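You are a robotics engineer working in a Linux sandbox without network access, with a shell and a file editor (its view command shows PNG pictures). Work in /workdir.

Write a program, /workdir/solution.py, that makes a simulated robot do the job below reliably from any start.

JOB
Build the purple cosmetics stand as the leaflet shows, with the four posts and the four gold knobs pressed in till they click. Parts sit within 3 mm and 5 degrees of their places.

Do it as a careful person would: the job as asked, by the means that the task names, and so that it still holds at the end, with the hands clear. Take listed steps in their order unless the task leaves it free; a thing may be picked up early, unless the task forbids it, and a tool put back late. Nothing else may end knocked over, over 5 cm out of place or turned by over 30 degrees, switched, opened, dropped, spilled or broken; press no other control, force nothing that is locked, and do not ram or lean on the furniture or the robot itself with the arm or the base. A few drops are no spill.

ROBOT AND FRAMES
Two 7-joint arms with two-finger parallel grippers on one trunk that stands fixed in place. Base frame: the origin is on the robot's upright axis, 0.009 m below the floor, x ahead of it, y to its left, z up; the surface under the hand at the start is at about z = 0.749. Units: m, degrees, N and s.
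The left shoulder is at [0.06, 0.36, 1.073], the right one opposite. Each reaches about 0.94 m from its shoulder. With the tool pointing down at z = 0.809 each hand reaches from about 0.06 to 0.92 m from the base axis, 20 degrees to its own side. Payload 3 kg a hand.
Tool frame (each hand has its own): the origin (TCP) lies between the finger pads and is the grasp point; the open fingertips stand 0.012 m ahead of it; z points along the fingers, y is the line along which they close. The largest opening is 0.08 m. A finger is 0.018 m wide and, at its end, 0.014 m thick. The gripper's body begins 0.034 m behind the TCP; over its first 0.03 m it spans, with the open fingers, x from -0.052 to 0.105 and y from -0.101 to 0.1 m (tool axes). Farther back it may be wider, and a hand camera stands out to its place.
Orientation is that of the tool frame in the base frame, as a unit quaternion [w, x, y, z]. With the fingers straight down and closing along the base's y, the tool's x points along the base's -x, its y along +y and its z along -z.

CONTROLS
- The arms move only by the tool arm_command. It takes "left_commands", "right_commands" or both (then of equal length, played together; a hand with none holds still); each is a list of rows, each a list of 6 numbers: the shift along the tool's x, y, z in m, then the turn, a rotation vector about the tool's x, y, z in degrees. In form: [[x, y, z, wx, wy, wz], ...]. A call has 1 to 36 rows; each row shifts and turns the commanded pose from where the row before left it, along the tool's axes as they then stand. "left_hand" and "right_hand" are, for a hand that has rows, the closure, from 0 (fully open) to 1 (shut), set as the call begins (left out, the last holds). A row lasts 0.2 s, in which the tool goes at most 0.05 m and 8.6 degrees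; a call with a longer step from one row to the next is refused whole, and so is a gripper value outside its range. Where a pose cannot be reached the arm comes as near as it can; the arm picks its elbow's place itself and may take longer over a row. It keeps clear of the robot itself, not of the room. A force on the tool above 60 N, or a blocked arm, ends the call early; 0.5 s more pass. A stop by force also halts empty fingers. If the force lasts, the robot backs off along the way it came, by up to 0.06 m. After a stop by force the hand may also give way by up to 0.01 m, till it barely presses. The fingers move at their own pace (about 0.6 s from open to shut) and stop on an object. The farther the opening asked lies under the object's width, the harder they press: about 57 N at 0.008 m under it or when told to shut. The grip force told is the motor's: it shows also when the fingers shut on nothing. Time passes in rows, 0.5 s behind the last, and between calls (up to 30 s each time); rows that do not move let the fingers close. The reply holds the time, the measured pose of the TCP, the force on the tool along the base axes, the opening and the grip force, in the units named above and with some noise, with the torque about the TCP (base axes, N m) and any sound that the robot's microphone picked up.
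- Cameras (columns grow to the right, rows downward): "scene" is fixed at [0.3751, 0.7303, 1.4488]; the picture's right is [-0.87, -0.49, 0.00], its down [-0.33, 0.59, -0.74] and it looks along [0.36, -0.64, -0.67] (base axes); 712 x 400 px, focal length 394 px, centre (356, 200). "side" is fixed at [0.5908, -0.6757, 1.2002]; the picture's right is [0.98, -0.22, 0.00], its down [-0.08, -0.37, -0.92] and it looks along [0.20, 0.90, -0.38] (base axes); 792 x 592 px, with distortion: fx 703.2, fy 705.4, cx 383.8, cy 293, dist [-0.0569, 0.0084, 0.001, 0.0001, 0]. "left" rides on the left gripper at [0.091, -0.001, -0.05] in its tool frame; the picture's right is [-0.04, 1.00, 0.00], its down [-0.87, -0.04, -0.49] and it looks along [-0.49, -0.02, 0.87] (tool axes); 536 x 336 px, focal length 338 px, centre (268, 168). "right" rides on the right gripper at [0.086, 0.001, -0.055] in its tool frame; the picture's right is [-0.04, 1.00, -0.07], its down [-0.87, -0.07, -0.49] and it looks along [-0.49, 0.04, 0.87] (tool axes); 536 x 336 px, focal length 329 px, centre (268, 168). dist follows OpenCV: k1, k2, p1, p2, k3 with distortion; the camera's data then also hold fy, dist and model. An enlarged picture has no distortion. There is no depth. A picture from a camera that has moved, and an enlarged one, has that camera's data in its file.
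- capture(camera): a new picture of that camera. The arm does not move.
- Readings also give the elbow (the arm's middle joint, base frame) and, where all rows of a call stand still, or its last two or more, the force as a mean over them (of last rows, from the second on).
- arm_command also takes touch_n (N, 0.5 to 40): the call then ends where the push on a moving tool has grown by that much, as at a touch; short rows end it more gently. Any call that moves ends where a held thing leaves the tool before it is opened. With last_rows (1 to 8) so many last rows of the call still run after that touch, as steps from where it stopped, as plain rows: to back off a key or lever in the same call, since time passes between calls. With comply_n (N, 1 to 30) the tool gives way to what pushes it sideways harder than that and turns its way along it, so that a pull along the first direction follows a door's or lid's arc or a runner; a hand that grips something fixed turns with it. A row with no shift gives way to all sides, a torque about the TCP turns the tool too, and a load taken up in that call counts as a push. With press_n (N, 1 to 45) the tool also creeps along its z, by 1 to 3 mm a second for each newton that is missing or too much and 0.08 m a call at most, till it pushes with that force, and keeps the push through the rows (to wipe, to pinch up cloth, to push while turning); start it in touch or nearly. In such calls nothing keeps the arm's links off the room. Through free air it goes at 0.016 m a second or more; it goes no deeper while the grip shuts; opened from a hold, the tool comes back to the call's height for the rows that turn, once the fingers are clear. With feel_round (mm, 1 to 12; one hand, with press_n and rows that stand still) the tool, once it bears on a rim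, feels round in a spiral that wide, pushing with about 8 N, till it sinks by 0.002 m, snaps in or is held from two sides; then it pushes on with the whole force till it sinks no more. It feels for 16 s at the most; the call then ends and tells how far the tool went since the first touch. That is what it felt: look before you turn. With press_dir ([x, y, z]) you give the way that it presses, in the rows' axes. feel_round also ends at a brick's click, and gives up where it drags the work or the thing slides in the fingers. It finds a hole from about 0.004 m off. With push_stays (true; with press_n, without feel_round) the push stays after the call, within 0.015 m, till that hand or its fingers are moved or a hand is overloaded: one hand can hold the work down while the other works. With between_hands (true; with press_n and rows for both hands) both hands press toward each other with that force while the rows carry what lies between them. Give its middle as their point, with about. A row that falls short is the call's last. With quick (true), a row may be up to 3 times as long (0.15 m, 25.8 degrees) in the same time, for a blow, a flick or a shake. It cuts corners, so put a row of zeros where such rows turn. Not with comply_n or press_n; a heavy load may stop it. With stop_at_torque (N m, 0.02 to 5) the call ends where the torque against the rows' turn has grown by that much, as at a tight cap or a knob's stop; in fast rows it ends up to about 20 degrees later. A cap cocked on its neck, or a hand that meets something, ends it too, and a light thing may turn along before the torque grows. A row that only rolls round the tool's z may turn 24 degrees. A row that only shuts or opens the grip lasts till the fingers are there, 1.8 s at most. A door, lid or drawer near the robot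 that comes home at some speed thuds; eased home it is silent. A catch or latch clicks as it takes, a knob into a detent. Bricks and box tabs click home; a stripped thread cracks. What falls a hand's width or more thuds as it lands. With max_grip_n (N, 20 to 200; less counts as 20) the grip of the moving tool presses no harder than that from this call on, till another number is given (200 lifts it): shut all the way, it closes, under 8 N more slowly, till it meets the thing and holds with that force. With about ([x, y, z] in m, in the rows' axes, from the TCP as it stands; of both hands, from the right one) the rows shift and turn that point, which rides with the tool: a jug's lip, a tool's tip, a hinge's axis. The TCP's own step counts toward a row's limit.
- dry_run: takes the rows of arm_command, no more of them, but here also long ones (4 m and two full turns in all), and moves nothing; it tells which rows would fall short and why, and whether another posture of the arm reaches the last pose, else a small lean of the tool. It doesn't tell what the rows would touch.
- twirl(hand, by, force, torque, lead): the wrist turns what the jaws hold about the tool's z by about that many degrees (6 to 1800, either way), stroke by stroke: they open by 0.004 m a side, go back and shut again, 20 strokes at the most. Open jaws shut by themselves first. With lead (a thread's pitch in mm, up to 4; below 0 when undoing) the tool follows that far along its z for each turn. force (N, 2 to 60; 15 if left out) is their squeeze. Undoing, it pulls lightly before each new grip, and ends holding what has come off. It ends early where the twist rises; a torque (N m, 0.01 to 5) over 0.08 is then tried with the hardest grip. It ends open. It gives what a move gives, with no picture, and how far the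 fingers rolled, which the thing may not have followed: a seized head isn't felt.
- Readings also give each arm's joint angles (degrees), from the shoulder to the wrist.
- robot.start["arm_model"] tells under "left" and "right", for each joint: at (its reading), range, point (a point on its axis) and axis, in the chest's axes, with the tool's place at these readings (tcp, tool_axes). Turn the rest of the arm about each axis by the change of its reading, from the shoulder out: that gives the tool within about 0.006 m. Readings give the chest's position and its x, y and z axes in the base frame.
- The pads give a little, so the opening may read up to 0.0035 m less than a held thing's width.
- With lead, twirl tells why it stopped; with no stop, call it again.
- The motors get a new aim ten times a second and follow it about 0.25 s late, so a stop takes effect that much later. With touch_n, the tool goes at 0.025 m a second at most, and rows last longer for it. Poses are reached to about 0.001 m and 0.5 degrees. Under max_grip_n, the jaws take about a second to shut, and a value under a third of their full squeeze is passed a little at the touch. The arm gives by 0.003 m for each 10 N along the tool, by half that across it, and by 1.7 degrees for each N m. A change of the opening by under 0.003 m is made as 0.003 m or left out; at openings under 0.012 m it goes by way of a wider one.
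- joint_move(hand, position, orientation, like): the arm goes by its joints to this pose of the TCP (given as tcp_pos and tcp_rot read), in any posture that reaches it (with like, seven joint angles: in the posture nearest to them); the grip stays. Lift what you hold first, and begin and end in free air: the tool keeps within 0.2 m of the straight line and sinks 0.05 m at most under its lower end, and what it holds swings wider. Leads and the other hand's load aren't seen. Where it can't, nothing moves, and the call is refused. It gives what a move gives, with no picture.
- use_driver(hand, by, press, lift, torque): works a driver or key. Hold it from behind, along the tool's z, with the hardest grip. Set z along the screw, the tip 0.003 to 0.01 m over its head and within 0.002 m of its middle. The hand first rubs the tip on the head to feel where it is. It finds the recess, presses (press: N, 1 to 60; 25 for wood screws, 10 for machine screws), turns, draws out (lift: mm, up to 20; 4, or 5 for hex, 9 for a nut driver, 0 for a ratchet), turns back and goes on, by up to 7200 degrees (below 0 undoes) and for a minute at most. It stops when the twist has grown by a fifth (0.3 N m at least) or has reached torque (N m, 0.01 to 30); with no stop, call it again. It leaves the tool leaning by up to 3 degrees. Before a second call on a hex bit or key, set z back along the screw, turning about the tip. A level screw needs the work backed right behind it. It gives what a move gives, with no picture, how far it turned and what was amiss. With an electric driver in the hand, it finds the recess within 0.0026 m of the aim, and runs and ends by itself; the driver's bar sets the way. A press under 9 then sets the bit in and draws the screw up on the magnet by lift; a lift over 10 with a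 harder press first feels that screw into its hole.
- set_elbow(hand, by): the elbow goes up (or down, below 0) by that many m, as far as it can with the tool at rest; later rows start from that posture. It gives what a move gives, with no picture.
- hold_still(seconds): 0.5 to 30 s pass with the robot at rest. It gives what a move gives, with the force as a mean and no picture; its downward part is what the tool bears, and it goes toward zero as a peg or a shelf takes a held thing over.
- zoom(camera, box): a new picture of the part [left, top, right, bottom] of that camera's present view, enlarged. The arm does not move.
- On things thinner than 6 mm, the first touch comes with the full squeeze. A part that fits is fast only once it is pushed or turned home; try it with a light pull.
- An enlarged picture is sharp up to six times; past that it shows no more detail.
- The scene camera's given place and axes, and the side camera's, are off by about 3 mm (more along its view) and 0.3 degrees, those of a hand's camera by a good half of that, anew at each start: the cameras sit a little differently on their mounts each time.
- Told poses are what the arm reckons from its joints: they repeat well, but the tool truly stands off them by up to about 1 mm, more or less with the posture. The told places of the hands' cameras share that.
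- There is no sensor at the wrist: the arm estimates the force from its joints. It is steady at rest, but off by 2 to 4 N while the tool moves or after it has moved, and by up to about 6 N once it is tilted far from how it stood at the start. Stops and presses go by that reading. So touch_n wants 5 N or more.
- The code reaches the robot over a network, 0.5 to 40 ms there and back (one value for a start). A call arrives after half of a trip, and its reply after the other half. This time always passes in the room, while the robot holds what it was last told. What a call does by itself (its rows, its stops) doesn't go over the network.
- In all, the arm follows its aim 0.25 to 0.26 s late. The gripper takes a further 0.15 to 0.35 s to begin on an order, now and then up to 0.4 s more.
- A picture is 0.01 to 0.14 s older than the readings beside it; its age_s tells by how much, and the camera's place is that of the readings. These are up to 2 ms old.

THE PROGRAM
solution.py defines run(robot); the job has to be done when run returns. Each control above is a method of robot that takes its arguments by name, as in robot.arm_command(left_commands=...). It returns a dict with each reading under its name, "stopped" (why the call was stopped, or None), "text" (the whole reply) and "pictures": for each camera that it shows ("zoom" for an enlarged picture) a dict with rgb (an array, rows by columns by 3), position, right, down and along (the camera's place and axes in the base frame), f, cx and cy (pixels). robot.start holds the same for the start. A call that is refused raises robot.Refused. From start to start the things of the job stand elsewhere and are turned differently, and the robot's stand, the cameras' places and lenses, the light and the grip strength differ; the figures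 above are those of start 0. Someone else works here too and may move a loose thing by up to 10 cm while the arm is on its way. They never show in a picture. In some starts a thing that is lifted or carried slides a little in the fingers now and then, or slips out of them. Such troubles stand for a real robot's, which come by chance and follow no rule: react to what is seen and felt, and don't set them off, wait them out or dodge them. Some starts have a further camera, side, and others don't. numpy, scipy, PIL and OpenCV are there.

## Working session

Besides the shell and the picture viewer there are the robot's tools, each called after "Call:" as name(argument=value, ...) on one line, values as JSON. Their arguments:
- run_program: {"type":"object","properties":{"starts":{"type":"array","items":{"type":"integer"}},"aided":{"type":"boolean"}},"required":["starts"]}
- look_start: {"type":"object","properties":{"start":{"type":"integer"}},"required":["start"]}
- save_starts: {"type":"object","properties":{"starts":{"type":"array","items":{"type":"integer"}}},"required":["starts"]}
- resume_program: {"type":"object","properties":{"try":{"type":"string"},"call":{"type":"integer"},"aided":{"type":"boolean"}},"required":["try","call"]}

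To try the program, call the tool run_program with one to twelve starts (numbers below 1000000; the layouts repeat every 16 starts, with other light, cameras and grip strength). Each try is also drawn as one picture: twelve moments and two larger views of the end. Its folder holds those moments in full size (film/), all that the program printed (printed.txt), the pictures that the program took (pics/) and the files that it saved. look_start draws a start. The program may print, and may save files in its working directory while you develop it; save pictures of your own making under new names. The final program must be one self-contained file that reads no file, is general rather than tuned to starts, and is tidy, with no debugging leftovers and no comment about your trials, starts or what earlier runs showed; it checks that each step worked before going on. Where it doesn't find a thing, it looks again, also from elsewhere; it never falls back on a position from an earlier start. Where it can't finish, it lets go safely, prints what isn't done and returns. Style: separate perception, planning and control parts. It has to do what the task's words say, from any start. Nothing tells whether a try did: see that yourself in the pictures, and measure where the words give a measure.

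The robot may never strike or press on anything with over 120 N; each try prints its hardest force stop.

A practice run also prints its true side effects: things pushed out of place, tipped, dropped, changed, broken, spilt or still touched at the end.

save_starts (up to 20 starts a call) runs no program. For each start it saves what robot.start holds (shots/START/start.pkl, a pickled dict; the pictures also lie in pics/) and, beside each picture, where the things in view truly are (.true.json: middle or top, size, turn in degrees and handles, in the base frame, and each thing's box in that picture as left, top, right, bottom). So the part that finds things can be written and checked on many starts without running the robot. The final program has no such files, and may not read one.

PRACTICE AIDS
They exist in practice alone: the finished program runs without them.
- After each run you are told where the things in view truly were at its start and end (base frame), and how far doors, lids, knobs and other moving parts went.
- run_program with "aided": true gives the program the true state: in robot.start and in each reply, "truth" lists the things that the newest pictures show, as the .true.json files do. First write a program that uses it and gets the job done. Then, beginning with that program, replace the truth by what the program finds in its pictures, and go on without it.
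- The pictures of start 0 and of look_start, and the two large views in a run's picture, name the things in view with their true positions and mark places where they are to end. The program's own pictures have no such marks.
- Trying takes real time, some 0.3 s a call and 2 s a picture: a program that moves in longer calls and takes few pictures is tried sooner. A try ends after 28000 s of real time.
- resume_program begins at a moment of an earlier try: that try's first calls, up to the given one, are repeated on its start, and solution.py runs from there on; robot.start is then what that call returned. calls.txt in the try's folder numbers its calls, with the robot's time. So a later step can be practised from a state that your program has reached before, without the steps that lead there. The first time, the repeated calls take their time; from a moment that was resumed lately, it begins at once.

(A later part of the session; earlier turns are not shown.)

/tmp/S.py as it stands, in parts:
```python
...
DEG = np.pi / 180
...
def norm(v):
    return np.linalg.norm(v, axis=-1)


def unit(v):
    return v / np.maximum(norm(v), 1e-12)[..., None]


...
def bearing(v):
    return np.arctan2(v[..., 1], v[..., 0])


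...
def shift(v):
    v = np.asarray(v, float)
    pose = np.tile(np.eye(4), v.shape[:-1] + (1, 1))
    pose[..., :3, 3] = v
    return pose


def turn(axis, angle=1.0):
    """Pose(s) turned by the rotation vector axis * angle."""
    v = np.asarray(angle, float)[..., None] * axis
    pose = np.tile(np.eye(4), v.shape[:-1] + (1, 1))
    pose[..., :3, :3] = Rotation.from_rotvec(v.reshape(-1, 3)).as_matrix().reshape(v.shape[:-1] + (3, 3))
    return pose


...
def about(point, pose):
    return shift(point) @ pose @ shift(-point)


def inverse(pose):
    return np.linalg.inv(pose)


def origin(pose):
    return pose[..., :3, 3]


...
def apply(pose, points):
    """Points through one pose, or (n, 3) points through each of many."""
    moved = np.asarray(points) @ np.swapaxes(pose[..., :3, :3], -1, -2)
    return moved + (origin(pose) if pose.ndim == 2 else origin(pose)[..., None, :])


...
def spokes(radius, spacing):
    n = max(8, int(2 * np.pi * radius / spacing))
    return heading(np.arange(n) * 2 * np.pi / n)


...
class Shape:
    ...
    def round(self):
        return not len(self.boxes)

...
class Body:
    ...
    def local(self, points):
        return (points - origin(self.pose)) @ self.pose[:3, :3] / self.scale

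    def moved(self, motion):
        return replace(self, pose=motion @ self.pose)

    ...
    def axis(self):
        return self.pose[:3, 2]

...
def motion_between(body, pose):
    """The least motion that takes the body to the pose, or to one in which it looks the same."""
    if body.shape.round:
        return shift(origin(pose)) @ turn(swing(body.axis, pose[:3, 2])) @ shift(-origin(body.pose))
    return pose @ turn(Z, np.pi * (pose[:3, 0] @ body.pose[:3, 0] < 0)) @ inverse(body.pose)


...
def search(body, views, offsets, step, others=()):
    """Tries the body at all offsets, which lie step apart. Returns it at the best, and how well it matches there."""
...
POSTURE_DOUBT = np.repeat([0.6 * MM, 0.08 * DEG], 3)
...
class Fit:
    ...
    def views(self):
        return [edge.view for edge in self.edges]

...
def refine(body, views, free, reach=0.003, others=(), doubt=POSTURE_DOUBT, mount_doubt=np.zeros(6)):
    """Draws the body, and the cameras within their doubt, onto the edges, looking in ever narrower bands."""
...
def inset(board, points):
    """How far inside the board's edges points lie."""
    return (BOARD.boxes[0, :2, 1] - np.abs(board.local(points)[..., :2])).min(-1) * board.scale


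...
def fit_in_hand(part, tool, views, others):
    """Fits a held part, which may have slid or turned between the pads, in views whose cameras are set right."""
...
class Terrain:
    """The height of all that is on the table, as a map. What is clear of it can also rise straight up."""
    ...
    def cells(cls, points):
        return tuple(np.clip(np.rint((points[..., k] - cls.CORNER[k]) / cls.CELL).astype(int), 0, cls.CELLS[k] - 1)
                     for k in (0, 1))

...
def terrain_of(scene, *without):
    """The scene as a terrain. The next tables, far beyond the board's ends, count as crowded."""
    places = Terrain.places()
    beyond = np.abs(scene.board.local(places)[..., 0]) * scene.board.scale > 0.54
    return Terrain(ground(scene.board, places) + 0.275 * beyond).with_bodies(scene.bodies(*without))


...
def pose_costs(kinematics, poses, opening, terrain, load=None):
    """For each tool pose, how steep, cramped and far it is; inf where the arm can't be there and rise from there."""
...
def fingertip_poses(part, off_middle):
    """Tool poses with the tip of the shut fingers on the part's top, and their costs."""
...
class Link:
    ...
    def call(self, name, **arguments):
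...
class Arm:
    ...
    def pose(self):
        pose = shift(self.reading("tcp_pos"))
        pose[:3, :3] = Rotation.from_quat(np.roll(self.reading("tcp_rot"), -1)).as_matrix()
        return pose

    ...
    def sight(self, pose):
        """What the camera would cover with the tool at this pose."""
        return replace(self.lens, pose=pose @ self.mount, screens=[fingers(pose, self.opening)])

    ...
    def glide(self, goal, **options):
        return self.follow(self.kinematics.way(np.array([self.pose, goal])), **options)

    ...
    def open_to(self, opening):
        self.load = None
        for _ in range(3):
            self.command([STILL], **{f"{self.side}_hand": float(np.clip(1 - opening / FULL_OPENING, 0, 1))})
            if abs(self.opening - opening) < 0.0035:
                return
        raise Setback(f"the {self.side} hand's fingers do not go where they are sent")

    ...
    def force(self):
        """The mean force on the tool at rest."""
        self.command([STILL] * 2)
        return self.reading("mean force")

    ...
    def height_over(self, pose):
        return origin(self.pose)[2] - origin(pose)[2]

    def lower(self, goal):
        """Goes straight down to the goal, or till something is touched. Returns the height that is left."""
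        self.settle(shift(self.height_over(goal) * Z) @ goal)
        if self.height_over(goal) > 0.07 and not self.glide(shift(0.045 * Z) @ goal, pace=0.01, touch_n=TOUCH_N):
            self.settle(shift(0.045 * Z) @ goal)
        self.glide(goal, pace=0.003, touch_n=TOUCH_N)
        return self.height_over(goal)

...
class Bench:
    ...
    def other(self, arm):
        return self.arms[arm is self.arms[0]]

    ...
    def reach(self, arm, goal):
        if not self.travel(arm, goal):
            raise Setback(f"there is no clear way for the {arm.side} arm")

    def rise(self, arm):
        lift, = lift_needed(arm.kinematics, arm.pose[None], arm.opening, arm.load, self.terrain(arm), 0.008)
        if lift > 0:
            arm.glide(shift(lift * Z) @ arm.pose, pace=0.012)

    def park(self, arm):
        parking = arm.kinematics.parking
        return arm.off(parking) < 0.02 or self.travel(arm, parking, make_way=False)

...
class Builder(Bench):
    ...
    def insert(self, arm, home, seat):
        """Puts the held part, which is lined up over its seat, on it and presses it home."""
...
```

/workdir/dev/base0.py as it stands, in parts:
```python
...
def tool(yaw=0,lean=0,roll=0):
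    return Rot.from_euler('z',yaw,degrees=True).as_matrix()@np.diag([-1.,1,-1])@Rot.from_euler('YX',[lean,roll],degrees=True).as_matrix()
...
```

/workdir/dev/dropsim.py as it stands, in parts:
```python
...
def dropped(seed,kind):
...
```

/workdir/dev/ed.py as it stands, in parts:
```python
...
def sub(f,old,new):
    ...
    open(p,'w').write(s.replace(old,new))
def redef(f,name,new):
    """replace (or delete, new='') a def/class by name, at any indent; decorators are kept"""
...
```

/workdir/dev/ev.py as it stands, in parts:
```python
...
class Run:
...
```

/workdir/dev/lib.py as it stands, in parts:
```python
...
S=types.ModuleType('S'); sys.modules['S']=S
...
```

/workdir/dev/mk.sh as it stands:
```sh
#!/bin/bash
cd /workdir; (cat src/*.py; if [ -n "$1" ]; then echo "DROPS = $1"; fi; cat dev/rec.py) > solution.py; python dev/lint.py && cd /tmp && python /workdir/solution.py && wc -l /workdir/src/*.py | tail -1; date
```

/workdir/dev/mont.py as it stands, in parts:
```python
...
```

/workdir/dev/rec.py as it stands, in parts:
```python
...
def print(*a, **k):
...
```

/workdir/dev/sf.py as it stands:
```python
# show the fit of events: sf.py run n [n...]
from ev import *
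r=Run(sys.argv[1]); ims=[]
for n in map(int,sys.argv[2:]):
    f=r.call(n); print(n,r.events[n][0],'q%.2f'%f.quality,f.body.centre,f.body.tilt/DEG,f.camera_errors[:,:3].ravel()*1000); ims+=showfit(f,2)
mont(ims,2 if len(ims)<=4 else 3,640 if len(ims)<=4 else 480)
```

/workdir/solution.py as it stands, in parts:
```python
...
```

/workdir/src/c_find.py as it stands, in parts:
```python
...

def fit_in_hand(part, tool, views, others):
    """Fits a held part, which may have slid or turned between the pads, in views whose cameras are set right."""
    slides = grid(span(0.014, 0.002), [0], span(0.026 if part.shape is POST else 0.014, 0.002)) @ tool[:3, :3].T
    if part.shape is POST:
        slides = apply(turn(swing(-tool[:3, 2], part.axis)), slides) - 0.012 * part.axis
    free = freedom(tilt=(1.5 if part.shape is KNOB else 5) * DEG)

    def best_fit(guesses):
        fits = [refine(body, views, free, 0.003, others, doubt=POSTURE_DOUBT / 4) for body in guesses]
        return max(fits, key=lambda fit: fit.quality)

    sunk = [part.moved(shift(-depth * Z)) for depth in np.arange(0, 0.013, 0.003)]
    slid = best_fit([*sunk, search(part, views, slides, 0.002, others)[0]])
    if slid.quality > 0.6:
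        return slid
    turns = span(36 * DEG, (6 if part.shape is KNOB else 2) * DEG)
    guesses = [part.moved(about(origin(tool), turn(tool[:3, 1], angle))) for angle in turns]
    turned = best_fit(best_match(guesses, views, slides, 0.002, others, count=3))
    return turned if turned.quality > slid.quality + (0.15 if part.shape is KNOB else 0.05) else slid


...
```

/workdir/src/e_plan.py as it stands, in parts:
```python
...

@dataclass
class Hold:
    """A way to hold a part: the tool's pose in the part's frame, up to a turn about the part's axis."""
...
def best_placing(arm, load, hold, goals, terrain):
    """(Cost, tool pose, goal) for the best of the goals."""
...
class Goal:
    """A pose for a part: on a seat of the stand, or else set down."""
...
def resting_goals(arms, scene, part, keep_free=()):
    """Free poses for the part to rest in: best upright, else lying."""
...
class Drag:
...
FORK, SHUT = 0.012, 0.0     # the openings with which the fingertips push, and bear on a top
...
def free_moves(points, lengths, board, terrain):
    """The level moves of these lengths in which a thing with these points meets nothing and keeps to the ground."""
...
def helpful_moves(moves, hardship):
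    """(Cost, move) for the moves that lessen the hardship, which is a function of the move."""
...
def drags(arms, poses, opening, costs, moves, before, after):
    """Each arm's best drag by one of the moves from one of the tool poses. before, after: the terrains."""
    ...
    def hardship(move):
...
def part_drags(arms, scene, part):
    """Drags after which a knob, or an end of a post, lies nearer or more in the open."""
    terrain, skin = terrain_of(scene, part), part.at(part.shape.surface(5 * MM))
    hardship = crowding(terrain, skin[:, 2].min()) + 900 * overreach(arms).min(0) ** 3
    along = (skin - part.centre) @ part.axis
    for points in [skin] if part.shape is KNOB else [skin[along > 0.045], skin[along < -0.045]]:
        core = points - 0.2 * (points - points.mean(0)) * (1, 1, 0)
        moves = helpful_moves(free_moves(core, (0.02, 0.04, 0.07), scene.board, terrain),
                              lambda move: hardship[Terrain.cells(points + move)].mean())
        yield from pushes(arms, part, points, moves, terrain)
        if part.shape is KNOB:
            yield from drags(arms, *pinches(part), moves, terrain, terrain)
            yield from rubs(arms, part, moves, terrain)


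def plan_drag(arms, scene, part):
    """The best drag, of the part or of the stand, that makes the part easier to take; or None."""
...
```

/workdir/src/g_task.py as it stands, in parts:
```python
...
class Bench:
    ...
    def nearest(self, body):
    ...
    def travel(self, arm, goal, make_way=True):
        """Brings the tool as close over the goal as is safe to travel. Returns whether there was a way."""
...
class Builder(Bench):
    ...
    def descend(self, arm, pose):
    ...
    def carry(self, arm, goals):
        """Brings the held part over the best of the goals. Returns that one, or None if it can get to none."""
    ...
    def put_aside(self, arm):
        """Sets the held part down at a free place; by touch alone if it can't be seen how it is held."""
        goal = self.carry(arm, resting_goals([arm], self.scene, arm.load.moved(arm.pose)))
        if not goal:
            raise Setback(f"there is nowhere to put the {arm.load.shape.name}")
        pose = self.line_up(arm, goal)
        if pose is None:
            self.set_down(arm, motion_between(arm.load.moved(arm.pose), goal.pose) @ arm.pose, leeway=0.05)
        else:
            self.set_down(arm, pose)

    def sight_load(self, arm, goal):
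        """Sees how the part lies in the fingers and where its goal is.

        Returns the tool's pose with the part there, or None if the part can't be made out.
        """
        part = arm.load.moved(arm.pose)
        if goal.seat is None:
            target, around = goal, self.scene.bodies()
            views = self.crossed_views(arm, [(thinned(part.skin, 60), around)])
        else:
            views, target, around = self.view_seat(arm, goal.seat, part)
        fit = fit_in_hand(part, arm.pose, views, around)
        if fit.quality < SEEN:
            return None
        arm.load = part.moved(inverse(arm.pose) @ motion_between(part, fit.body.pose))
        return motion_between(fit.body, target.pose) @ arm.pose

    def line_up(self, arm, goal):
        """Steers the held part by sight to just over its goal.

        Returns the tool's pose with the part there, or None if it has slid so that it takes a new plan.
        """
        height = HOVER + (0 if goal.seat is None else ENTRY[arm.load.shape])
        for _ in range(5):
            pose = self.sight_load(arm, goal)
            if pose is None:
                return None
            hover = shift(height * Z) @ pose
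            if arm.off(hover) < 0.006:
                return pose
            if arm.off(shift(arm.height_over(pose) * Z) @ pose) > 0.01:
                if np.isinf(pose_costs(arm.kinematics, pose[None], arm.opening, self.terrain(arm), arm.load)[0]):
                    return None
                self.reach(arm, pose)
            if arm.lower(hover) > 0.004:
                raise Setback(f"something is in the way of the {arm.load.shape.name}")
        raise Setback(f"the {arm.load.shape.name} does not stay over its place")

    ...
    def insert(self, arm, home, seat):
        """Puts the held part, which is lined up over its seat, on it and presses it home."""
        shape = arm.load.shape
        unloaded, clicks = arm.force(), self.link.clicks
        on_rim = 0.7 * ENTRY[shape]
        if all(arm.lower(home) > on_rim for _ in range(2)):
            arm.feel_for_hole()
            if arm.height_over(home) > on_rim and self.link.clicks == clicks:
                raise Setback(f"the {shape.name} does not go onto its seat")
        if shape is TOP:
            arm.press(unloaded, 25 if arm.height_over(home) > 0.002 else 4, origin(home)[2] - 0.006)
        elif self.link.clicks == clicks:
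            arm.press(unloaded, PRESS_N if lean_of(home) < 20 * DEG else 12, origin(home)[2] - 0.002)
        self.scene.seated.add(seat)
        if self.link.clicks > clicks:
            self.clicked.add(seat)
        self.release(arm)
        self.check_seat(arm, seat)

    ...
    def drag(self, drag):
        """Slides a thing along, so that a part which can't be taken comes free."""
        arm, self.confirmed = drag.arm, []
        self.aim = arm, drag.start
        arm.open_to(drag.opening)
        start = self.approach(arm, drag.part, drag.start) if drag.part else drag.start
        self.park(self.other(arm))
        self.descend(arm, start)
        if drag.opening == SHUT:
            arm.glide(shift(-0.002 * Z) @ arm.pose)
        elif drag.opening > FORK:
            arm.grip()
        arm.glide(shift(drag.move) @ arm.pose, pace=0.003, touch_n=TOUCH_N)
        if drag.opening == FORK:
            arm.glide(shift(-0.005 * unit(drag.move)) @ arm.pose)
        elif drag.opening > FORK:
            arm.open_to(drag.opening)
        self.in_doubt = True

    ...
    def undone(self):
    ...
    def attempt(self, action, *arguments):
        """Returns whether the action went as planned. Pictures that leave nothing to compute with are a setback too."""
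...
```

```bash
cd /workdir/dev; cat lib.py | head -30; cat > /tmp/t.py <<'E'
import sys,re; sys.path.insert(0,'/workdir/dev')
from ev import *
base=S.POSTURE_DOUBT.copy()
for d in sorted(glob.glob('/workdir/runs/04[45]*')):
    L=open(d+'/log.txt').read().split('\n'); r=None
    for i,l in enumerate(L):
        if 'fit_in_hand knob' in l and 'track' not in L[i-1]:
            r=r or Run(os.path.basename(d)); n=int(re.search(r'#(\d+)',l).group(1)); part,tool,views,others=r[n]; out=[]
            for k in (1,4,10):
                S.POSTURE_DOUBT=base*k; f=S.fit_in_hand(part,tool,views,others)
                own=views[0].pose@inverse(f.views[0].pose)
                out.append('q%.2f %s y%.1f'%(f.quality,(apply(inverse(tool)@own,f.body.centre)*1000).round(1),f.body.axis@tool[:3,1]/DEG))
            print(d[-4:],n,'t%.0f'%(part.tilt/DEG),' | '.join(out),flush=True)
E
timeout 550 python /tmp/t.py
```

```text
import glob,sys,types,pickle,os
import numpy as np, cv2
np.set_printoptions(precision=4,suppress=True,linewidth=200)
S=types.ModuleType('S'); sys.modules['S']=S
_src=''.join(open(f).read() for f in sorted(glob.glob('/workdir/src/[a-y]_*.py')))
open('/tmp/S.py','w').write(_src)
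exec(compile(_src,'/tmp/S.py','exec'),S.__dict__)
globals().update({k:v for k,v in S.__dict__.items() if not k.startswith('__')})
from mont import mont
def mkview(p,src='x'):
    T=np.eye(4); T[:3,:3]=Rotation.from_matrix(np.array([p['right'],p['down'],p['along']]).T).as_matrix(); T[:3,3]=p['position']
    return View(src,p['rgb'],T,p['f'],np.array([p['cx'],p['cy']])-.5)
def tcp(st,h):
    q=st[h+'_tcp_rot']; T=shift(st[h+'_tcp_pos']); T[:3,:3]=Rotation.from_quat([*q[1:],q[0]]).as_matrix(); return T
def dots(im,uv,col,k=1,r=12):
    for u in uv:
        if abs(u).max()<1e4: cv2.circle(im,(int(((u[0]+.5)*k-.5)*16),int(((u[1]+.5)*k-.5)*16)),r,col,-1,cv2.LINE_AA,4)
def overlay(v,bodies,k=1,others=()):
    im=cv2.resize(v.rgb[...,::-1],None,fx=k,fy=k,interpolation=cv2.INTER_CUBIC)
    for b in bodies:
        e=outline(b,v,others); uv=v.project(b.at(e.local)); dots(im,uv[e.outer],(0,255,0),k); dots(im,uv[~e.outer],(255,255,0),k)
    return im
def showfit(fit,k=1):
    out=[]
    for e,a in zip(fit.edges,fit.agreement):
        im=cv2.resize(e.view.rgb[...,::-1],None,fx=k,fy=k,interpolation=cv2.INTER_CUBIC); uv=e.view.project(fit.body.at(e.local))
        dots(im,uv[a>.4],(0,255,0),k); dots(im,uv[a<=.4],(0,0,255),k); out.append(im)
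    return out
def loaddata(run):
    d=pickle.load(open(f'/workdir/runs/{run}/data.pkl','rb')); T={}
4806 98 t0 q0.86 [-3.9 -0.3  3.5] y0.0 | q0.86 [-3.9 -0.3  3.5] y0.0 | q0.86 [-3.9 -0.3  3.5] y0.0
4806 99 t0 q0.87 [-4.1 -0.   3.1] y-0.0 | q0.87 [-4.1 -0.   3.1] y-0.0 | q0.87 [-4.1 -0.   3. ] y-0.0
4811 18 t0 q0.64 [-0.6 -0.7  4.8] y0.1 | q0.71 [-0.5 -0.6  4.7] y-0.0 | q0.71 [-0.7 -0.5  4.8] y-0.0
4811 19 t0 q0.60 [-0.5 -0.2  4.5] y0.2 | q0.74 [-0.6 -0.3  4.6] y0.2 | q0.74 [-0.8 -0.2  4.7] y0.1
4813 82 t90 q0.53 [-4.7  1.1  6.4] y57.3 | q0.60 [-4.2  1.1  6.1] y57.3 | q0.60 [-4.2  1.   6.1] y57.3
4813 83 t90 q0.67 [-2.7  0.7  5. ] y57.3 | q0.67 [-3.9  0.8  5.9] y57.3 | q0.66 [-3.8  0.8  5.9] y57.3
6400 27 t0 q0.63 [ 0.4 -0.1  4.3] y0.4 | q0.77 [ 0.4 -0.   4.4] y0.2 | q0.77 [0.3 0.  4.5] y0.2
6400 28 t0 q0.62 [ 0.5 -0.6  4.1] y0.9 | q0.79 [ 0.2 -0.4  4.3] y0.5 | q0.79 [-0.1 -0.3  4.6] y0.4
6400 39 t0 q0.77 [-0.6 -0.4  4.7] y0.2 | q0.76 [-0.7 -0.2  4.8] y-0.1 | q0.76 [-0.7 -0.2  4.9] y-0.2
6400 40 t0 q0.75 [-0.5 -0.7  4.9] y0.6 | q0.78 [-0.5 -0.4  5. ] y0.1 | q0.78 [-0.7 -0.4  5.1] y0.0
6401 125 t90 q0.80 [-0.3  0.2  2.5] y0.0 | q0.80 [-0.7  0.3  2.8] y0.1 | q0.80 [-0.9  0.3  3. ] y0.0
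6401 126 t90 q0.81 [-0.6  0.1  2.7] y-0.1 | q0.82 [-0.8  0.1  2.9] y-0.2 | q0.82 [-1.   0.1  3. ] y-0.2
6403 17 t0 q0.64 [0.5 0.6 4.6] y0.0 | q0.77 [0.7 0.6 4.3] y0.1 | q0.78 [0.6 0.6 4.4] y0.1
6403 18 t0 q0.62 [-0.1 -0.2  4.4] y-0.1 | q0.65 [ 0.  -0.2  4.3] y-0.1 | q0.73 [ 0.2 -0.2  4.2] y-0.1
6403 29 t0 q0.74 [0.3 0.1 4.4] y-0.3 | q0.75 [-0.1 -0.2  4.5] y-0.0 | q0.75 [-0.2 -0.2  4.6] y0.0
6403 30 t0 q0.79 [0.1 0.4 4.2] y-0.4 | q0.79 [-0.1  0.3  4.4] y-0.2 | q0.79 [-0.3  0.2  4.5] y-0.2
6404 68 t90 q0.52 [-6.9 -1.8  1.3] y-2.8 | q0.73 [-10.1  -0.9   3.8] y-1.1 | q0.77 [-11.   -0.9   4.5] y-1.1
6404 69 t90 q0.55 [-9.3 -0.5  3.2] y0.4 | q0.72 [-10.6  -0.3   4.2] y0.8 | q0.72 [-11.   -0.3   4.6] y0.5
6404 70 t90 q0.46 [-5.1 -0.5  2. ] y4.0 | q0.73 [-11.    0.    4.6] y0.0 | q0.71 [-11.4   0.    4.8] y0.4
6411 75 t0 q0.85 [-2.4 -0.3  9.3] y-0.1 | q0.85 [-2.4 -0.3  9.3] y-0.1 | q0.85 [-2.4 -0.3  9.3] y-0.1
6411 76 t0 q0.86 [-2.2 -0.3  8.9] y-0.1 | q0.86 [-2.2 -0.3  8.9] y-0.1 | q0.86 [-2.2 -0.3  8.9] y-0.1
```

```bash
cd /workdir/dev; sed -i "s/if 'fit_in_hand knob' in l and 'track' not in L\[i-1\]:/if 'fit_in_hand knob' in l and 'track' in L[i-1] and float(l.split('Fit(q')[1][:4])<.56:/; s/own=views\[0\].pose@inverse(f.views\[0\].pose)/own=np.eye(4)/; s/'t%.0f'%(part.tilt\/DEG)/[len(e.local) for e in f.edges]/" /tmp/t.py; timeout 550 python /tmp/t.py; python sf.py 044_start4805 58; cp /tmp/m.png /tmp/m1.png
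```

```text
4805 58 [102, 55] q0.48 [-1.3 -0.1  4.9] y0.3 | q0.60 [-0.2 -0.3  3.7] y0.3 | q0.60 [-0.5 -0.3  4. ] y0.3
4805 66 [55, 80] q0.55 [ 1.5 -0.4  3.5] y0.2 | q0.56 [ 1.5 -0.4  3.4] y0.3 | q0.58 [ 1.  -0.3  3.8] y0.3
4805 68 [59, 81] q0.53 [ 1.3 -0.   3.9] y0.3 | q0.54 [ 1.3 -0.1  3.9] y0.3 | q0.54 [ 1.5 -0.1  3.9] y0.3
4805 74 [66, 61] q0.54 [ 0.5 -0.1  3.2] y0.0 | q0.61 [ 0.2 -0.2  3.4] y0.2 | q0.61 [ 0.2 -0.1  3.5] y0.1
4808 84 [117, 46] q0.50 [2.3 0.3 4.7] y-0.2 | q0.62 [1.7 0.1 4.8] y-0.1 | q0.62 [1.3 0.  4.9] y-0.1
4809 82 [87, 81] q0.49 [0.1 0.2 3.1] y-0.0 | q0.50 [0.3 0.2 3. ] y-0.1 | q0.47 [0.6 0.2 3. ] y-0.0
4811 136 [56, 83] q0.55 [ 4.7 -0.1  4.7] y0.1 | q0.53 [ 4.7 -0.   4.7] y0.1 | q0.55 [ 4.5 -0.   4.7] y0.1
4811 138 [70, 85] q0.52 [4.5 0.  4.6] y0.1 | q0.55 [4.6 0.  4.6] y0.1 | q0.55 [4.7 0.  4.5] y0.1
4812 66 [86, 92] q0.54 [3.4 0.4 4.8] y-0.2 | q0.65 [2.8 0.6 5. ] y-0.0 | q0.66 [2.7 0.6 5.1] y-0.1
6402 57 [79, 77] q0.55 [ 2.9 -0.2  5.4] y0.1 | q0.57 [ 2.7 -0.2  5.5] y0.0 | q0.58 [ 2.4 -0.3  5.7] y0.1
6405 82 [20, 71, 16, 0] q0.54 [-4.3 -1.3  5.1] y-0.1 | q0.76 [-4.4 -0.7  5.1] y-0.0 | q0.75 [-4.4 -0.6  5.1] y-0.1
6409 72 [95, 75] q0.51 [ 3.2 -0.3  3.5] y-0.1 | q0.59 [2.8 0.3 3.7] y0.0 | q0.68 [2.2 0.6 4. ] y-0.0
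6409 80 [91, 81] q0.51 [ 2.4 -0.4  2.7] y-0.1 | q0.60 [2.2 0.1 2.9] y0.0 | q0.69 [1.3 0.5 3.3] y0.1
6409 82 [97, 85] q0.52 [ 2.8 -0.1  2.7] y-0.1 | q0.60 [2.1 0.6 2.8] y-0.3 | q0.74 [1.1 0.4 3.3] y-0.2
6409 90 [96, 83] q0.54 [3.9 0.4 3.5] y-0.1 | q0.55 [3.7 0.5 3.6] y-0.2 | q0.69 [2.5 0.6 4. ] y-0.1
6409 98 [116, 58] q0.52 [1.6 0.6 5.4] y0.3 | q0.55 [1.4 0.6 5.4] y0.1 | q0.67 [0.4 0.5 5.7] y0.2
58 fit_in_hand q0.48 [ 0.68   -0.2068  0.9728] 0.11291711678308085 [ 0.0049 -0.0046  0.0023  0.0055  0.0035  0.0007]
```

View /tmp/m1.png

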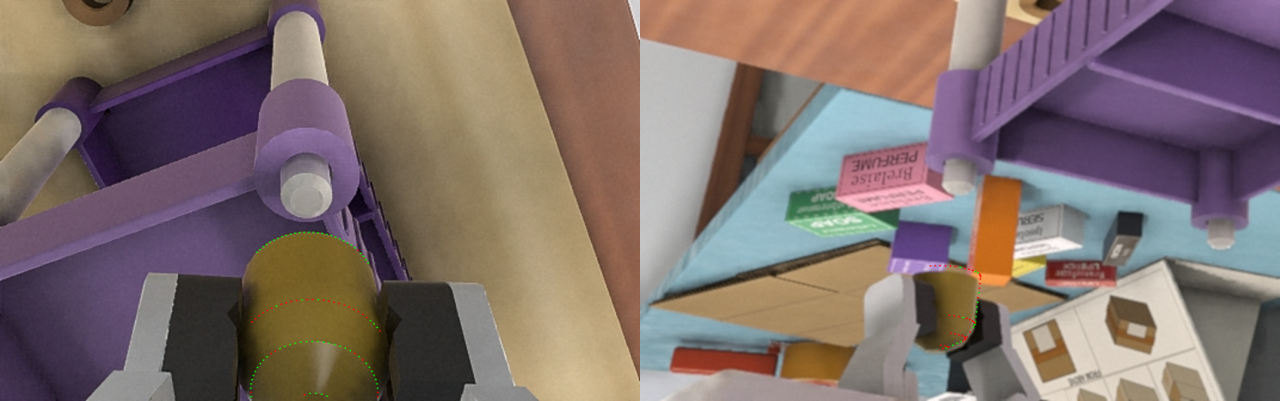

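```bash
cd /workdir/dev; cat ed.py; cat plansim.py | sed -n 1,200p | cut -c1-260
```

```text
import re
def sub(f,old,new):
    p='/workdir/src/'+f if not f.startswith('/') else f; s=open(p).read()
    assert s.count(old)==1,(f,s.count(old),old[:60])
    open(p,'w').write(s.replace(old,new))
def redef(f,name,new):
    """replace (or delete, new='') a def/class by name, at any indent; decorators are kept"""
    p='/workdir/src/'+f; L=open(p).read().split('\n')
    idx=[i for i,l in enumerate(L) if re.match(r'\s*(def|class) %s\b'%name,l)]; assert len(idx)==1,(f,name,idx)
    i=idx[0]; ind=len(L[i])-len(L[i].lstrip()); j=i+1
    while j<len(L) and (not L[j].strip() or len(L[j])-len(L[j].lstrip())>ind): j+=1
    k=j
    while not L[k-1].strip(): k-=1
    if new.strip(): L[i:k]=new.strip('\n').split('\n')
    elif j<len(L): L[i:j]=[]
    else:
        L[i:]=[]
        while not L[-1].strip(): L.pop()
        L.append('')
    open(p,'w').write('\n'.join(L))
# planning-only simulation on random layouts: plansim.py seed_from seed_to [-v]
import sys,time,types; sys.path.insert(0,'/workdir/dev')
from ev import *
R=Run('026_start7'); V='-v' in sys.argv
def layout(seed):
    g=np.random.default_rng(seed); u=g.uniform; sc=u(.94,1.04); y=u(-.23,.12)
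    board=Body(BOARD,shift([u(.70,.78),y,u(.732,.75)])@turn(Z,(-90+55*y+u(-4,4))*DEG),sc)
    def put(shape,x,y,yaw=0):
        p=apply(board.pose,np.array([x,y,0])*MM); p[2]=ground(board,p) if shape.round else top_of(board); return Body(shape,shift(p)@turn(Z,yaw),sc)
    rings=replace(board,shape=RINGS); B=[]
    def add(f,gap):
        for _ in range(999):
            b=f(); flat=b.skin*(1,1,0)+(top_of(board)+.003)*Z
            if all(o.distance(flat).min()>gap for o in B) and rings.distance(flat).min()>0.001 and (not b.shape.round or abs(inset(board,b.centre)+.004)>.009): B.append(b); return
    add(lambda:put(BOTTOM,u(-35,35),u(-110,20),u(0,7)),0); add(lambda:put(TOP,u(-290,-190),u(-60,30),u(0,7)),.004)
    for x,y in product((160,230),(0,80)): add(lambda:put(POST,x*sc+u(-33,33),y*sc+u(-33,33)),.004)
    for _ in range(4): add(lambda:put(KNOB,*([u(-120,250),u(-180,-80)] if u()<.4 else [u(200,375),u(-170,170)])),.004)
    yaw=u(-8,8)*DEG; leaflet=Body(LEAFLET,board.pose@shift([u(-.05,.08),max(u(.17,.24),.165*sc+.21*abs(yaw)),0])@turn(Z,yaw)@LEAFLET_STANCE)
    return Scene(board,leaflet,B[0],B[1:])
def pushed(part,d):
    if part.shape is KNOB and d.opening==0:
        n=np.cross(part.axis,Z); c=n@d.move; return part.moved(shift(d.move-n*c+n*np.clip(c/2,-.012,.012)))
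    if part.shape is KNOB: return part.moved(shift(d.move))
    sg=np.sign((origin(d.start)-part.centre)@part.axis); a=part.axis*sg; end=part.centre+.06*a+.8*d.move; a2=unit(end-(part.centre-.03*a))
    return part.moved(shift(end-.06*a2-part.centre)@about(part.centre,turn(swing(a,a2))))
class Sim(Builder):
    def __init__(s,scene):
        s.link=types.SimpleNamespace(clicks=8); s.arms=R[44][0]; s.scene=scene; s.in_doubt=False; s.confirmed=[]; s.log=[]
        s.transfer=s.site=s.aim=None; s.site_ready=False; s.clicked=set(); s.silent_presses=Counter()
        for a in s.arms:
            def setpose(p,a=a): a.link.readings[a.side+'_tcp_pos']=origin(p); a.link.readings[a.side+'_tcp_rot']=np.roll(Rotation.from_matrix(p[:3,:3]).as_quat(),1)
            def width(w,a=a): a.link.readings[a.side+'_gripper_width']=w
            def open_to(w,a=a,width=width): a.load=None; width(w)
            def press(*x): s.link.clicks+=1
            a.play=lambda poses,setpose=setpose,**k:setpose(poses[-1]); setpose(a.kinematics.parking); a.open_to=open_to; a.press=press; a.force=lambda:np.zeros(3)
            a.grip=lambda width=width:width(s.next.hold.width)
    def unwind(s,arm): pass
    def survey(s): s.in_doubt=False
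    def picture(s,arm,focus=None):
        o=s.other(arm); v=arm.sight(arm.pose); return replace(v,screens=v.screens+[hand(o.pose,o.opening)])
    def fetch(s,t):
        s.next=t; s.log.append('%s%s%s:%.1f/l%d'%(t.arm.side[0].upper(),t.part.shape.name[0],'' if t.goal.seat is not None else '*',t.cost,lean_of(t.grasp)/DEG+.5)+('w' if not t.part.shape.round and norm(origin(t.hold.pose)[:2])>0 else '')); super().fetch(t)
    def sight_load(s,arm,goal): return motion_between(arm.load.moved(arm.pose),goal.pose)@arm.pose
    def check_seat(s,arm,seat): pass
    def drag(s,d):
        s.next=types.SimpleNamespace(hold=types.SimpleNamespace(width=d.opening)); super().drag(d); sc=s.scene; s.log.append('nudge%s/l%d/%dmm'%('K' if d.opening>.03 else 'S' if d.opening>FORK else 'P' if d.opening else 'R',lean_of(d.start)/DEG+.5,norm(d.move)
        if not FORK<d.opening<.03: part=min(sc.loose,key=lambda b:b.distance(origin(d.start))+(not b.shape.round)); sc.loose.remove(part); sc.loose.append(pushed(part,d))
        else: sc.bottom=sc.bottom.moved(shift(d.move))
    def attempt(s,action,*a):
        s.aim=None
        try: action(*a); return True
        except Setback as e:
            s.log.append('<%s>'%e); s.in_doubt=True; s.shun_aim()
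            if sum(l[0]=='<' for l in s.log)>=3 or 'no hand' in str(e): raise KeyboardInterrupt
    def stand_clear(s): pass
S.track=lambda body,*a,**k:types.SimpleNamespace(quality=1,body=body); S.print=lambda *a:None
if __name__=='__main__':
  for seed in range(int(sys.argv[1]),int(sys.argv[2])):
    sc=layout(seed); b=Sim(sc); t=time.time()
    try: b.build()
    except KeyboardInterrupt: pass
    odd=[l for l in b.log if V or l[0] in '<n' or '*' in l or 'w' in l or float(l.split(':')[1].split('/')[0])>2.5]
    print(seed,'FAIL' if b.undone() else 'ok','%ds'%(time.time()-t),' '.join(odd),[(p.shape.name[0],(sc.board.local(p.centre)[:2]*sc.board.scale*1000).round().astype(int).tolist(),round(norm((p.centre-b.nearest(p).kinematics.shoulder)[:2]),3)) for p in [sc.bot
```

```bash
cd /workdir/dev; python - <<'E'
from ed import *
sub('c_find.py','''def fit_in_hand(part, tool, views, others):
    """Fits a held part, which may have slid or turned between the pads, in views whose cameras are set right."""''','''def fit_in_hand(part, tool, views, others, doubt):
    """Fits a held part, which may have slid or turned between the pads. doubt: that of the views' cameras."""''')
sub('c_find.py','''        fits = [refine(body, views, free, 0.003, others, doubt=POSTURE_DOUBT / 4) for body in guesses]
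        return max(fits, key=lambda fit: fit.quality)
''','''        return max((refine(body, views, free, 0.003, others, doubt) for body in guesses), key=lambda fit: fit.quality)
''')
sub('g_task.py','''        fit = fit_in_hand(part, arm.pose, views, around)
''','''        fit = fit_in_hand(part, arm.pose, views, around, POSTURE_DOUBT * (1.5 if goal.seat is None else 0.25))
''')
sub('g_task.py','''            pose = self.sight_load(arm, goal)
            if pose is None:
                return None
            hover =''','''            over = arm.pose
            stepped_back = goal.seat is not None and hides_seat(arm) and self.travel(arm, over @ shift(-0.035 * Z))
            pose = self.sight_load(arm, goal)
            if pose is None:
                return None
            if stepped_back:
                self.descend(arm, over)
            hover =''')
sub('e_plan.py','''@dataclass
class Hold:''','''def hides_seat(arm):
    """Whether the hand's camera looks so steeply down on a held post or knob that it can't see what is under it."""
    return arm.load.shape.round and unit(arm.load.moved(arm.pose).centre - arm.sight(arm.pose).eye)[2] < -0.94


@dataclass
class Hold:''')
sub('g_task.py','''            if arm.height_over(home) > on_rim and self.link.clicks == clicks:''','''            astray = norm(origin(arm.pose - home)[:2]) > 0.003
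            if (astray or arm.height_over(home) > on_rim) and self.link.clicks == clicks:''')
sub('g_task.py','''        """Sets the held part down at a free place; by touch alone if it can't be seen how it is held."""
        goal = self.carry(arm, resting_goals([arm], self.scene, arm.load.moved(arm.pose)))
''','''        """Sets the held part down at a free place, or just over it if the fingers stand out under it.

        If it can't be seen how the part is held, this goes by touch alone.
        """
        goals = resting_goals([arm], self.scene, arm.load.moved(arm.pose))
        goal = self.carry(arm, goals) or self.carry(arm, [Goal(shift(0.008 * Z) @ low.pose, low.cost) for low in goals])
''')
E
python - <<'E'
import sys; sys.path.insert(0,'/workdir/dev')
from ev import *
r=Run('045_start6404'); part,tool,views,others=r[70]; f=fit_in_hand(part,tool,views,others,POSTURE_DOUBT/4)
arms,scene,p0,goals=r[66][:4]; scene.loose.remove(p0); arm=arms[0]; load=part.moved(inverse(tool)@motion_between(part,f.body.pose))
goals=resting_goals([arm],scene,load.moved(tool)); hold=Hold(None,.0208,.037,0)
for d in (0,.004,.008): print(d,len(goals),best_placing(arm,load,hold,[Goal(shift(d*Z)@g.pose,g.cost) for g in goals],terrain_of(scene))[0])
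E
cat res.py | head -30
```

```text
0 156 inf
0.004 156 1.1011827603930122
0.008 156 1.10053853329491
# res.py run event_no_of_a_plan_transfer ["python code"]: makes solution.py resumable at that event's call
import sys,pickle
d=pickle.load(open(f'/workdir/runs/{sys.argv[1]}/events.pkl','rb')); name,a,k=d['events'][int(sys.argv[2])]
assert name.startswith('plan_'); casts={}
for n,x,_ in d['events']:
    if n=='find_stand':
        for v in x[0]: casts[v[1]]=v[7]
if len(a[1])<7:
    from ev import Run
    a[1]=(*a[1],('Body',('Shape','leaflet',0),Run(sys.argv[1]).leaflet().pose,1.0))
blob=pickle.dumps(dict(start=d['start'],arms=a[0],scene=a[1],casts=casts,code=sys.argv[3] if len(sys.argv)>3 else ''))
open('/workdir/solution.py','a').write('RESUME = %r\n'%blob)
```

```bash
cd /workdir; cat > dev/rubtest.py <<'E'
def test(b):
    def truth(tag):
        r = b.link.call('capture', camera='scene'); r2 = b.link.call('capture', camera=arm.side)
        T = {}
        for t in r['truth'] + r2['truth']:
            if t['name'] == 'top shelf' or (t['name'] == 'post knob' and 0.86 < t['centre'][2] < 0.89): T[t['name']] = t
        print(tag, [(t['centre'], t['yaw']) for t in T.values()], origin(arm.pose), arm.force())
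        return T
    knob = b.scene.loose[0]; arm = b.arms[1]; way = unit(knob.axis * (1, 1, 0))
    for extra, length, twist in ((0, 0.012, 0), (0.0007, 0.012, 0), (0.0015, 0.012, 0), (0.001, 0, 45)):
        T = truth('start'); k2 = knob.moved(shift((np.array(T['post knob']['centre']) - knob.centre) * (1, 1, 0)))
        poses, costs = fingertip_poses(k2, False)
        costs = costs + pose_costs(arm.kinematics, poses, SHUT, terrain_of(b.scene, knob))
        pose = poses[costs.argmin()]; arm.open_to(SHUT); b.park(b.other(arm)); b.reach(arm, pose); arm.lower(shift(0.004 * Z) @ pose); truth('over')
        arm.lower(shift(-0.006 * Z) @ pose)
        end = shift(way * length) @ about(k2.centre, turn(Z, twist * DEG)) @ arm.pose
        if extra: arm.glide(shift(-extra * Z) @ arm.pose)
        truth('down'); arm.glide(end, pace=0.003); truth('moved %s' % extra); b.rise(arm)
    raise SystemExit
E
dev/mk.sh && cd dev && python res.py 045_start6411 132 "$(cat rubtest.py; echo 'test(b)')"
```

```text
  2419 total
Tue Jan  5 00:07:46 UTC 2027
```

Call:
resume_program(try="045_start6411", call=550, aided=true)

```text
start 6411: the program ran to its end; ended at 1205 s after 97 calls; force stops 0; side effects: none; picture: runs/048_start6411/film.png
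truly, at the start (base frame, m): bottom shelf middle [0.784, -0.051, 0.761], turned -135.0 degrees; top shelf middle [0.753, 0.211, 0.761], turned 47.0 degrees; stand post middle [0.759, -0.187, 0.817], turned 77.0 degrees; stand post middle [0.859, -0.195, 0.817], turned -126.0 degrees; stand post middle [0.761, -0.277, 0.817], turned 60.0 degrees; stand post middle [0.854, -0.264, 0.817], turned -64.0 degrees; post knob middle [0.611, -0.233, 0.757], turned -154.0 degrees; post knob middle [0.891, -0.267, 0.757], turned -71.0 degrees; post knob middle [0.628, -0.068, 0.757], turned 153.0 degrees; post knob middle [0.707, -0.352, 0.744], turned 87.0 degrees; stand board middle [0.771, -0.054, 0.745], turned -93.0 degrees; perfume box middle [0.784, -0.642, 0.751], turned -116.0 degrees
truly, at the end (base frame, m): bottom shelf middle [0.693, -0.048, 0.761], turned 91.0 degrees; top shelf middle [0.694, -0.048, 0.879], turned 91.0 degrees; stand post middle [0.749, -0.138, 0.833], turned 74.0 degrees; stand post middle [0.64, -0.139, 0.833], turned -49.0 degrees; stand post middle [0.638, 0.043, 0.833], turned 87.0 degrees; stand post middle [0.747, 0.044, 0.833], turned -48.0 degrees; post knob middle [0.749, -0.138, 0.907], turned 147.0 degrees; post knob middle [0.865, -0.136, 0.757], turned -55.0 degrees; post knob middle [0.68, 0.023, 0.879], turned 47.0 degrees; post knob middle [0.638, 0.043, 0.907], turned 75.0 degrees; stand board middle [0.771, -0.054, 0.745], turned -93.0 degrees; stand leaflet middle [1.063, -0.034, 0.865], turned -99.0 degrees
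start [([0.693, -0.049, 0.879], 91.0), ([0.661, 0.024, 0.878], 75.0)] [ 0.688  -0.3318  1.0953] [-0.81 -2.61  2.76]
over [([0.693, -0.049, 0.879], 91.0), ([0.661, 0.024, 0.878], 75.0)] [0.6607 0.021  0.9058] [ 0.63 -1.03  2.76]
down [([0.693, -0.049, 0.879], 91.0), ([0.661, 0.024, 0.878], 75.0)] [0.6609 0.022  0.9018] [ 0.8  -2.66  2.3 ]
moved 0 [([0.694, -0.048, 0.879], 91.0), ([0.668, 0.024, 0.879], 12.0)] [0.673  0.0199 0.9038] [-2.02 -1.49  7.14]
start [([0.694, -0.048, 0.879], 91.0), ([0.667, 0.024, 0.879], 13.0)] [0.6732 0.0194 0.9234] [0.21 0.82 0.23]
over [([0.694, -0.048, 0.879], 91.0), ([0.667, 0.024, 0.879], 13.0)] [0.6645 0.0194 0.9067] [ 0.73 -0.94  2.03]
down [([0.694, -0.048, 0.879], 91.0), ([0.667, 0.024, 0.879], 13.0)] [0.6647 0.0194 0.906 ] [-1.92 -2.59  3.82]
moved 0.0007 [([0.694, -0.048, 0.879], 91.0), ([0.673, 0.023, 0.879], 7.0)] [0.6768 0.0182 0.9077] [ 0.4  -2.15  7.48]
start [([0.694, -0.048, 0.879], 91.0), ([0.674, 0.023, 0.879], 4.0)] [0.6763 0.0184 0.9237] [-1.43 -1.96  0.88]
over [([0.694, -0.048, 0.879], 91.0), ([0.674, 0.023, 0.879], 4.0)] [0.6702 0.0238 0.9058] [-1.08 -2.19  5.21]
down [([0.694, -0.048, 0.879], 91.0), ([0.674, 0.022, 0.879], 3.0)] [0.6709 0.0239 0.9057] [1.47 0.28 5.14]
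moved 0.0015 [([0.693, -0.048, 0.879], 91.0), ([0.679, 0.021, 0.879], 1.0)] [0.6819 0.0215 0.903 ] [-0.64 -1.48  2.65]
start [([0.693, -0.048, 0.879], 91.0), ([0.679, 0.022, 0.879], 1.0)] [0.6824 0.0209 0.9242] [-1.16 -1.99  1.85]
over [([0.693, -0.048, 0.879], 91.0), ([0.679, 0.022, 0.879], 1.0)] [0.6749 0.0227 0.9045] [ 0.5  -1.29  4.  ]
down [([0.694, -0.048, 0.879], 91.0), ([0.681, 0.022, 0.879], 2.0)] [0.6753 0.0236 0.9022] [-0.22 -1.46  4.75]
moved 0.001 [([0.694, -0.047, 0.879], 91.0), ([0.68, 0.023, 0.879], 47.0)] [0.675  0.0202 0.9021] [-0.82 -2.32  5.48]
```

```bash
cd /workdir/dev; python - <<'E'
from ed import *
redef('e_plan.py','rubs','''
def rubs(arms, scene, knob, moves, terrain):
    """Drags with the fingertips on top of a knob. Along a lying knob they are short, as a shelf may come along."""
    poses, costs = fingertip_poses(knob, off_middle=True)
    moves = [(cost + abs(knob.axis @ unit(move)), move) for cost, move in moves if abs(knob.axis @ unit(move)) < 0.2
             or (norm(move) < 0.03 and inset(scene.board, scene.bottom.skin + move).min() > -0.012)]
    return drags(arms, poses, SHUT, costs + 1.5 + 3 * np.sin(knob.tilt), moves, terrain, terrain)
''')
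sub('e_plan.py','rubs(arms, part, moves, terrain)\n\n\ndef plan_drag','rubs(arms, scene, part, moves, terrain)\n\n\ndef plan_drag')
sub('e_plan.py','''        core = points - 0.2 * (points - points.mean(0)) * (1, 1, 0)
        moves = helpful_moves(free_moves(core, (0.02, 0.04, 0.07), scene.board, terrain),
                              lambda move: hardship[Terrain.cells(points + move)].mean())
''','''        core = points - 0.2 * (points - points.mean(0)) * (1, 1, 0)
        finger_places = points.mean(0) + 0.02 * spokes(0.02, 0.005)
        moves = helpful_moves(free_moves(core, (0.02, 0.04, 0.07), scene.board, terrain),
                              lambda move: hardship[Terrain.cells(finger_places + move)].mean())
''')
sub('g_task.py','''            arm.glide(shift(-0.002 * Z) @ arm.pose)
''','''            arm.lower(shift(-0.004 * Z) @ start)
            arm.glide(shift(-0.7 * MM * Z) @ arm.pose)
''')
sub('/workdir/dev/plansim.py','return part.moved(shift(d.move-n*c+n*np.clip(c/2,-.012,.012)))','return part.moved(shift((d.move-n*c)*(1-.5*norm(n))+n*np.clip(c/2,-.012,.012)))')
E
cat > /tmp/t.py <<'E'
import sys; sys.path.insert(0,'/workdir/dev')
from dropsim import *
for seed in map(int,sys.argv[1:]):
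    b,p=dropped(seed,'t'); sc=b.scene; t=time.time(); n=len(b.undone())
    info='t%d r%.2f in%s ax%.0f'%(p.tilt/DEG+.5,norm((p.centre-b.nearest(p).kinematics.shoulder)[:2]),(sc.bottom.local(p.centre)[:2]*1000).round(),bearing(p.axis@sc.bottom.pose[:3,:3])/DEG)
    try:
        for _ in range(24):
            if len(b.undone())==n: b.attempt(b.step)
    except KeyboardInterrupt: pass
    print(seed,'FAIL' if len(b.undone())==n else 'ok','%ds'%(time.time()-t),info,' '.join(b.log),[(sc.bottom.local(q.centre)[:2]*1000).round() for q in sc.loose],flush=True)
E
cp /tmp/t.py traysim.py; (OMP_NUM_THREADS=1 timeout 550 python traysim.py 10 11 16 34 > /tmp/a.txt 2>&1 & OMP_NUM_THREADS=1 timeout 550 python traysim.py 42 45 47 53 > /tmp/b.txt 2>&1; wait); cat /tmp/a.txt /tmp/b.txt; cat rs.py
```

```text
10 ok 33s t90 r0.81 in[71. 41.] ax30 nudgeR/l15/20mm nudgeR/l15/20mm nudgeR/l15/20mm Rk*:8.4/l17 Rk:2.6/l45 []
11 ok 52s t90 r0.63 in[-75. -35.] ax83 nudgeR/l15/20mm nudgeR/l15/20mm Lk*:6.7/l0 Rk:1.7/l30 []
16 ok 6s t90 r0.79 in[74. 19.] ax-163 nudgeR/l30/20mm Lk:3.7/l30 []
34 ok 54s t90 r0.77 in[61. 42.] ax30 nudgeR/l15/20mm nudgeK/l0/20mm Lk*:6.7/l0 Rk:2.1/l45 []
42 ok 50s t90 r0.76 in[ 81. -24.] ax-84 nudgeR/l15/40mm nudgeR/l0/20mm Rk*:6.7/l0 Rk:1.7/l30 []
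45 ok 51s t90 r0.76 in[-21. -26.] ax-19 nudgeR/l15/20mm Rk*:6.5/l15 Lk:1.7/l30 []
47 ok 64s t90 r0.63 in[-57. -42.] ax-166 nudgeR/l15/20mm nudgeK/l0/20mm Lk*:6.4/l15 Rk:1.8/l45 []
53 ok 42s t151 r0.71 in[ 77. -31.] ax138 nudgeR/l0/20mm Lk*:9.0/l16 Rk:1.8/l45 []
# simulate recorded scenes: rs.py run:event ...
from plansim import *
for a in sys.argv[1:]:
    run,n=a.split(':'); r=Run(run); arms,sc,*_=r[int(n)]; b=Sim(sc); b.site_ready=True; b.clicked=set(sc.seated); t=time.time()
    try: b.build()
    except KeyboardInterrupt: pass
    print(a,b.log,b.undone(),'%.0fs'%(time.time()-t))
```

```bash
cd /workdir; dev/mk.sh && cd dev && python res.py 045_start6411 73; (OMP_NUM_THREADS=1 nohup python dropsim.py 0 60 pk > /tmp/dpk.txt 2>&1 &)
```

```text
  2422 total
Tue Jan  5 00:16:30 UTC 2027
```

Call:
resume_program(try="045_start6411", call=337)

```text
start 6411: the program ran to its end; ended at 1024 s after 209 calls; force stops 0; side effects: none; picture: runs/049_start6411/film.png
truly, at the start (base frame, m): bottom shelf middle [0.784, -0.051, 0.761], turned -135.0 degrees; top shelf middle [0.753, 0.211, 0.761], turned 47.0 degrees; stand post middle [0.759, -0.187, 0.817], turned 77.0 degrees; stand post middle [0.859, -0.195, 0.817], turned -126.0 degrees; stand post middle [0.761, -0.277, 0.817], turned 60.0 degrees; stand post middle [0.854, -0.264, 0.817], turned -64.0 degrees; post knob middle [0.611, -0.233, 0.757], turned -154.0 degrees; post knob middle [0.891, -0.267, 0.757], turned -71.0 degrees; post knob middle [0.628, -0.068, 0.757], turned 153.0 degrees; post knob middle [0.707, -0.352, 0.744], turned 87.0 degrees; stand board middle [0.771, -0.054, 0.745], turned -93.0 degrees; perfume box middle [0.784, -0.642, 0.751], turned -116.0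 degrees
truly, at the end (base frame, m): bottom shelf middle [0.707, -0.05, 0.761], turned 96.0 degrees; top shelf middle [0.708, -0.05, 0.879], turned 96.0 degrees; stand post middle [0.77, -0.135, 0.833], turned 79.0 degrees; stand post middle [0.662, -0.146, 0.833], turned -44.0 degrees; stand post middle [0.644, 0.035, 0.833], turned 92.0 degrees; stand post middle [0.752, 0.046, 0.833], turned -43.0 degrees; post knob middle [0.77, -0.135, 0.907], turned 152.0 degrees; post knob middle [0.752, 0.046, 0.907], turned -155.0 degrees; post knob middle [0.644, 0.035, 0.907], turned -154.0 degrees; post knob middle [0.662, -0.146, 0.907], turned 66.0 degrees
Setback: the right hand did not get hold of the knob.
The stand is built.
```

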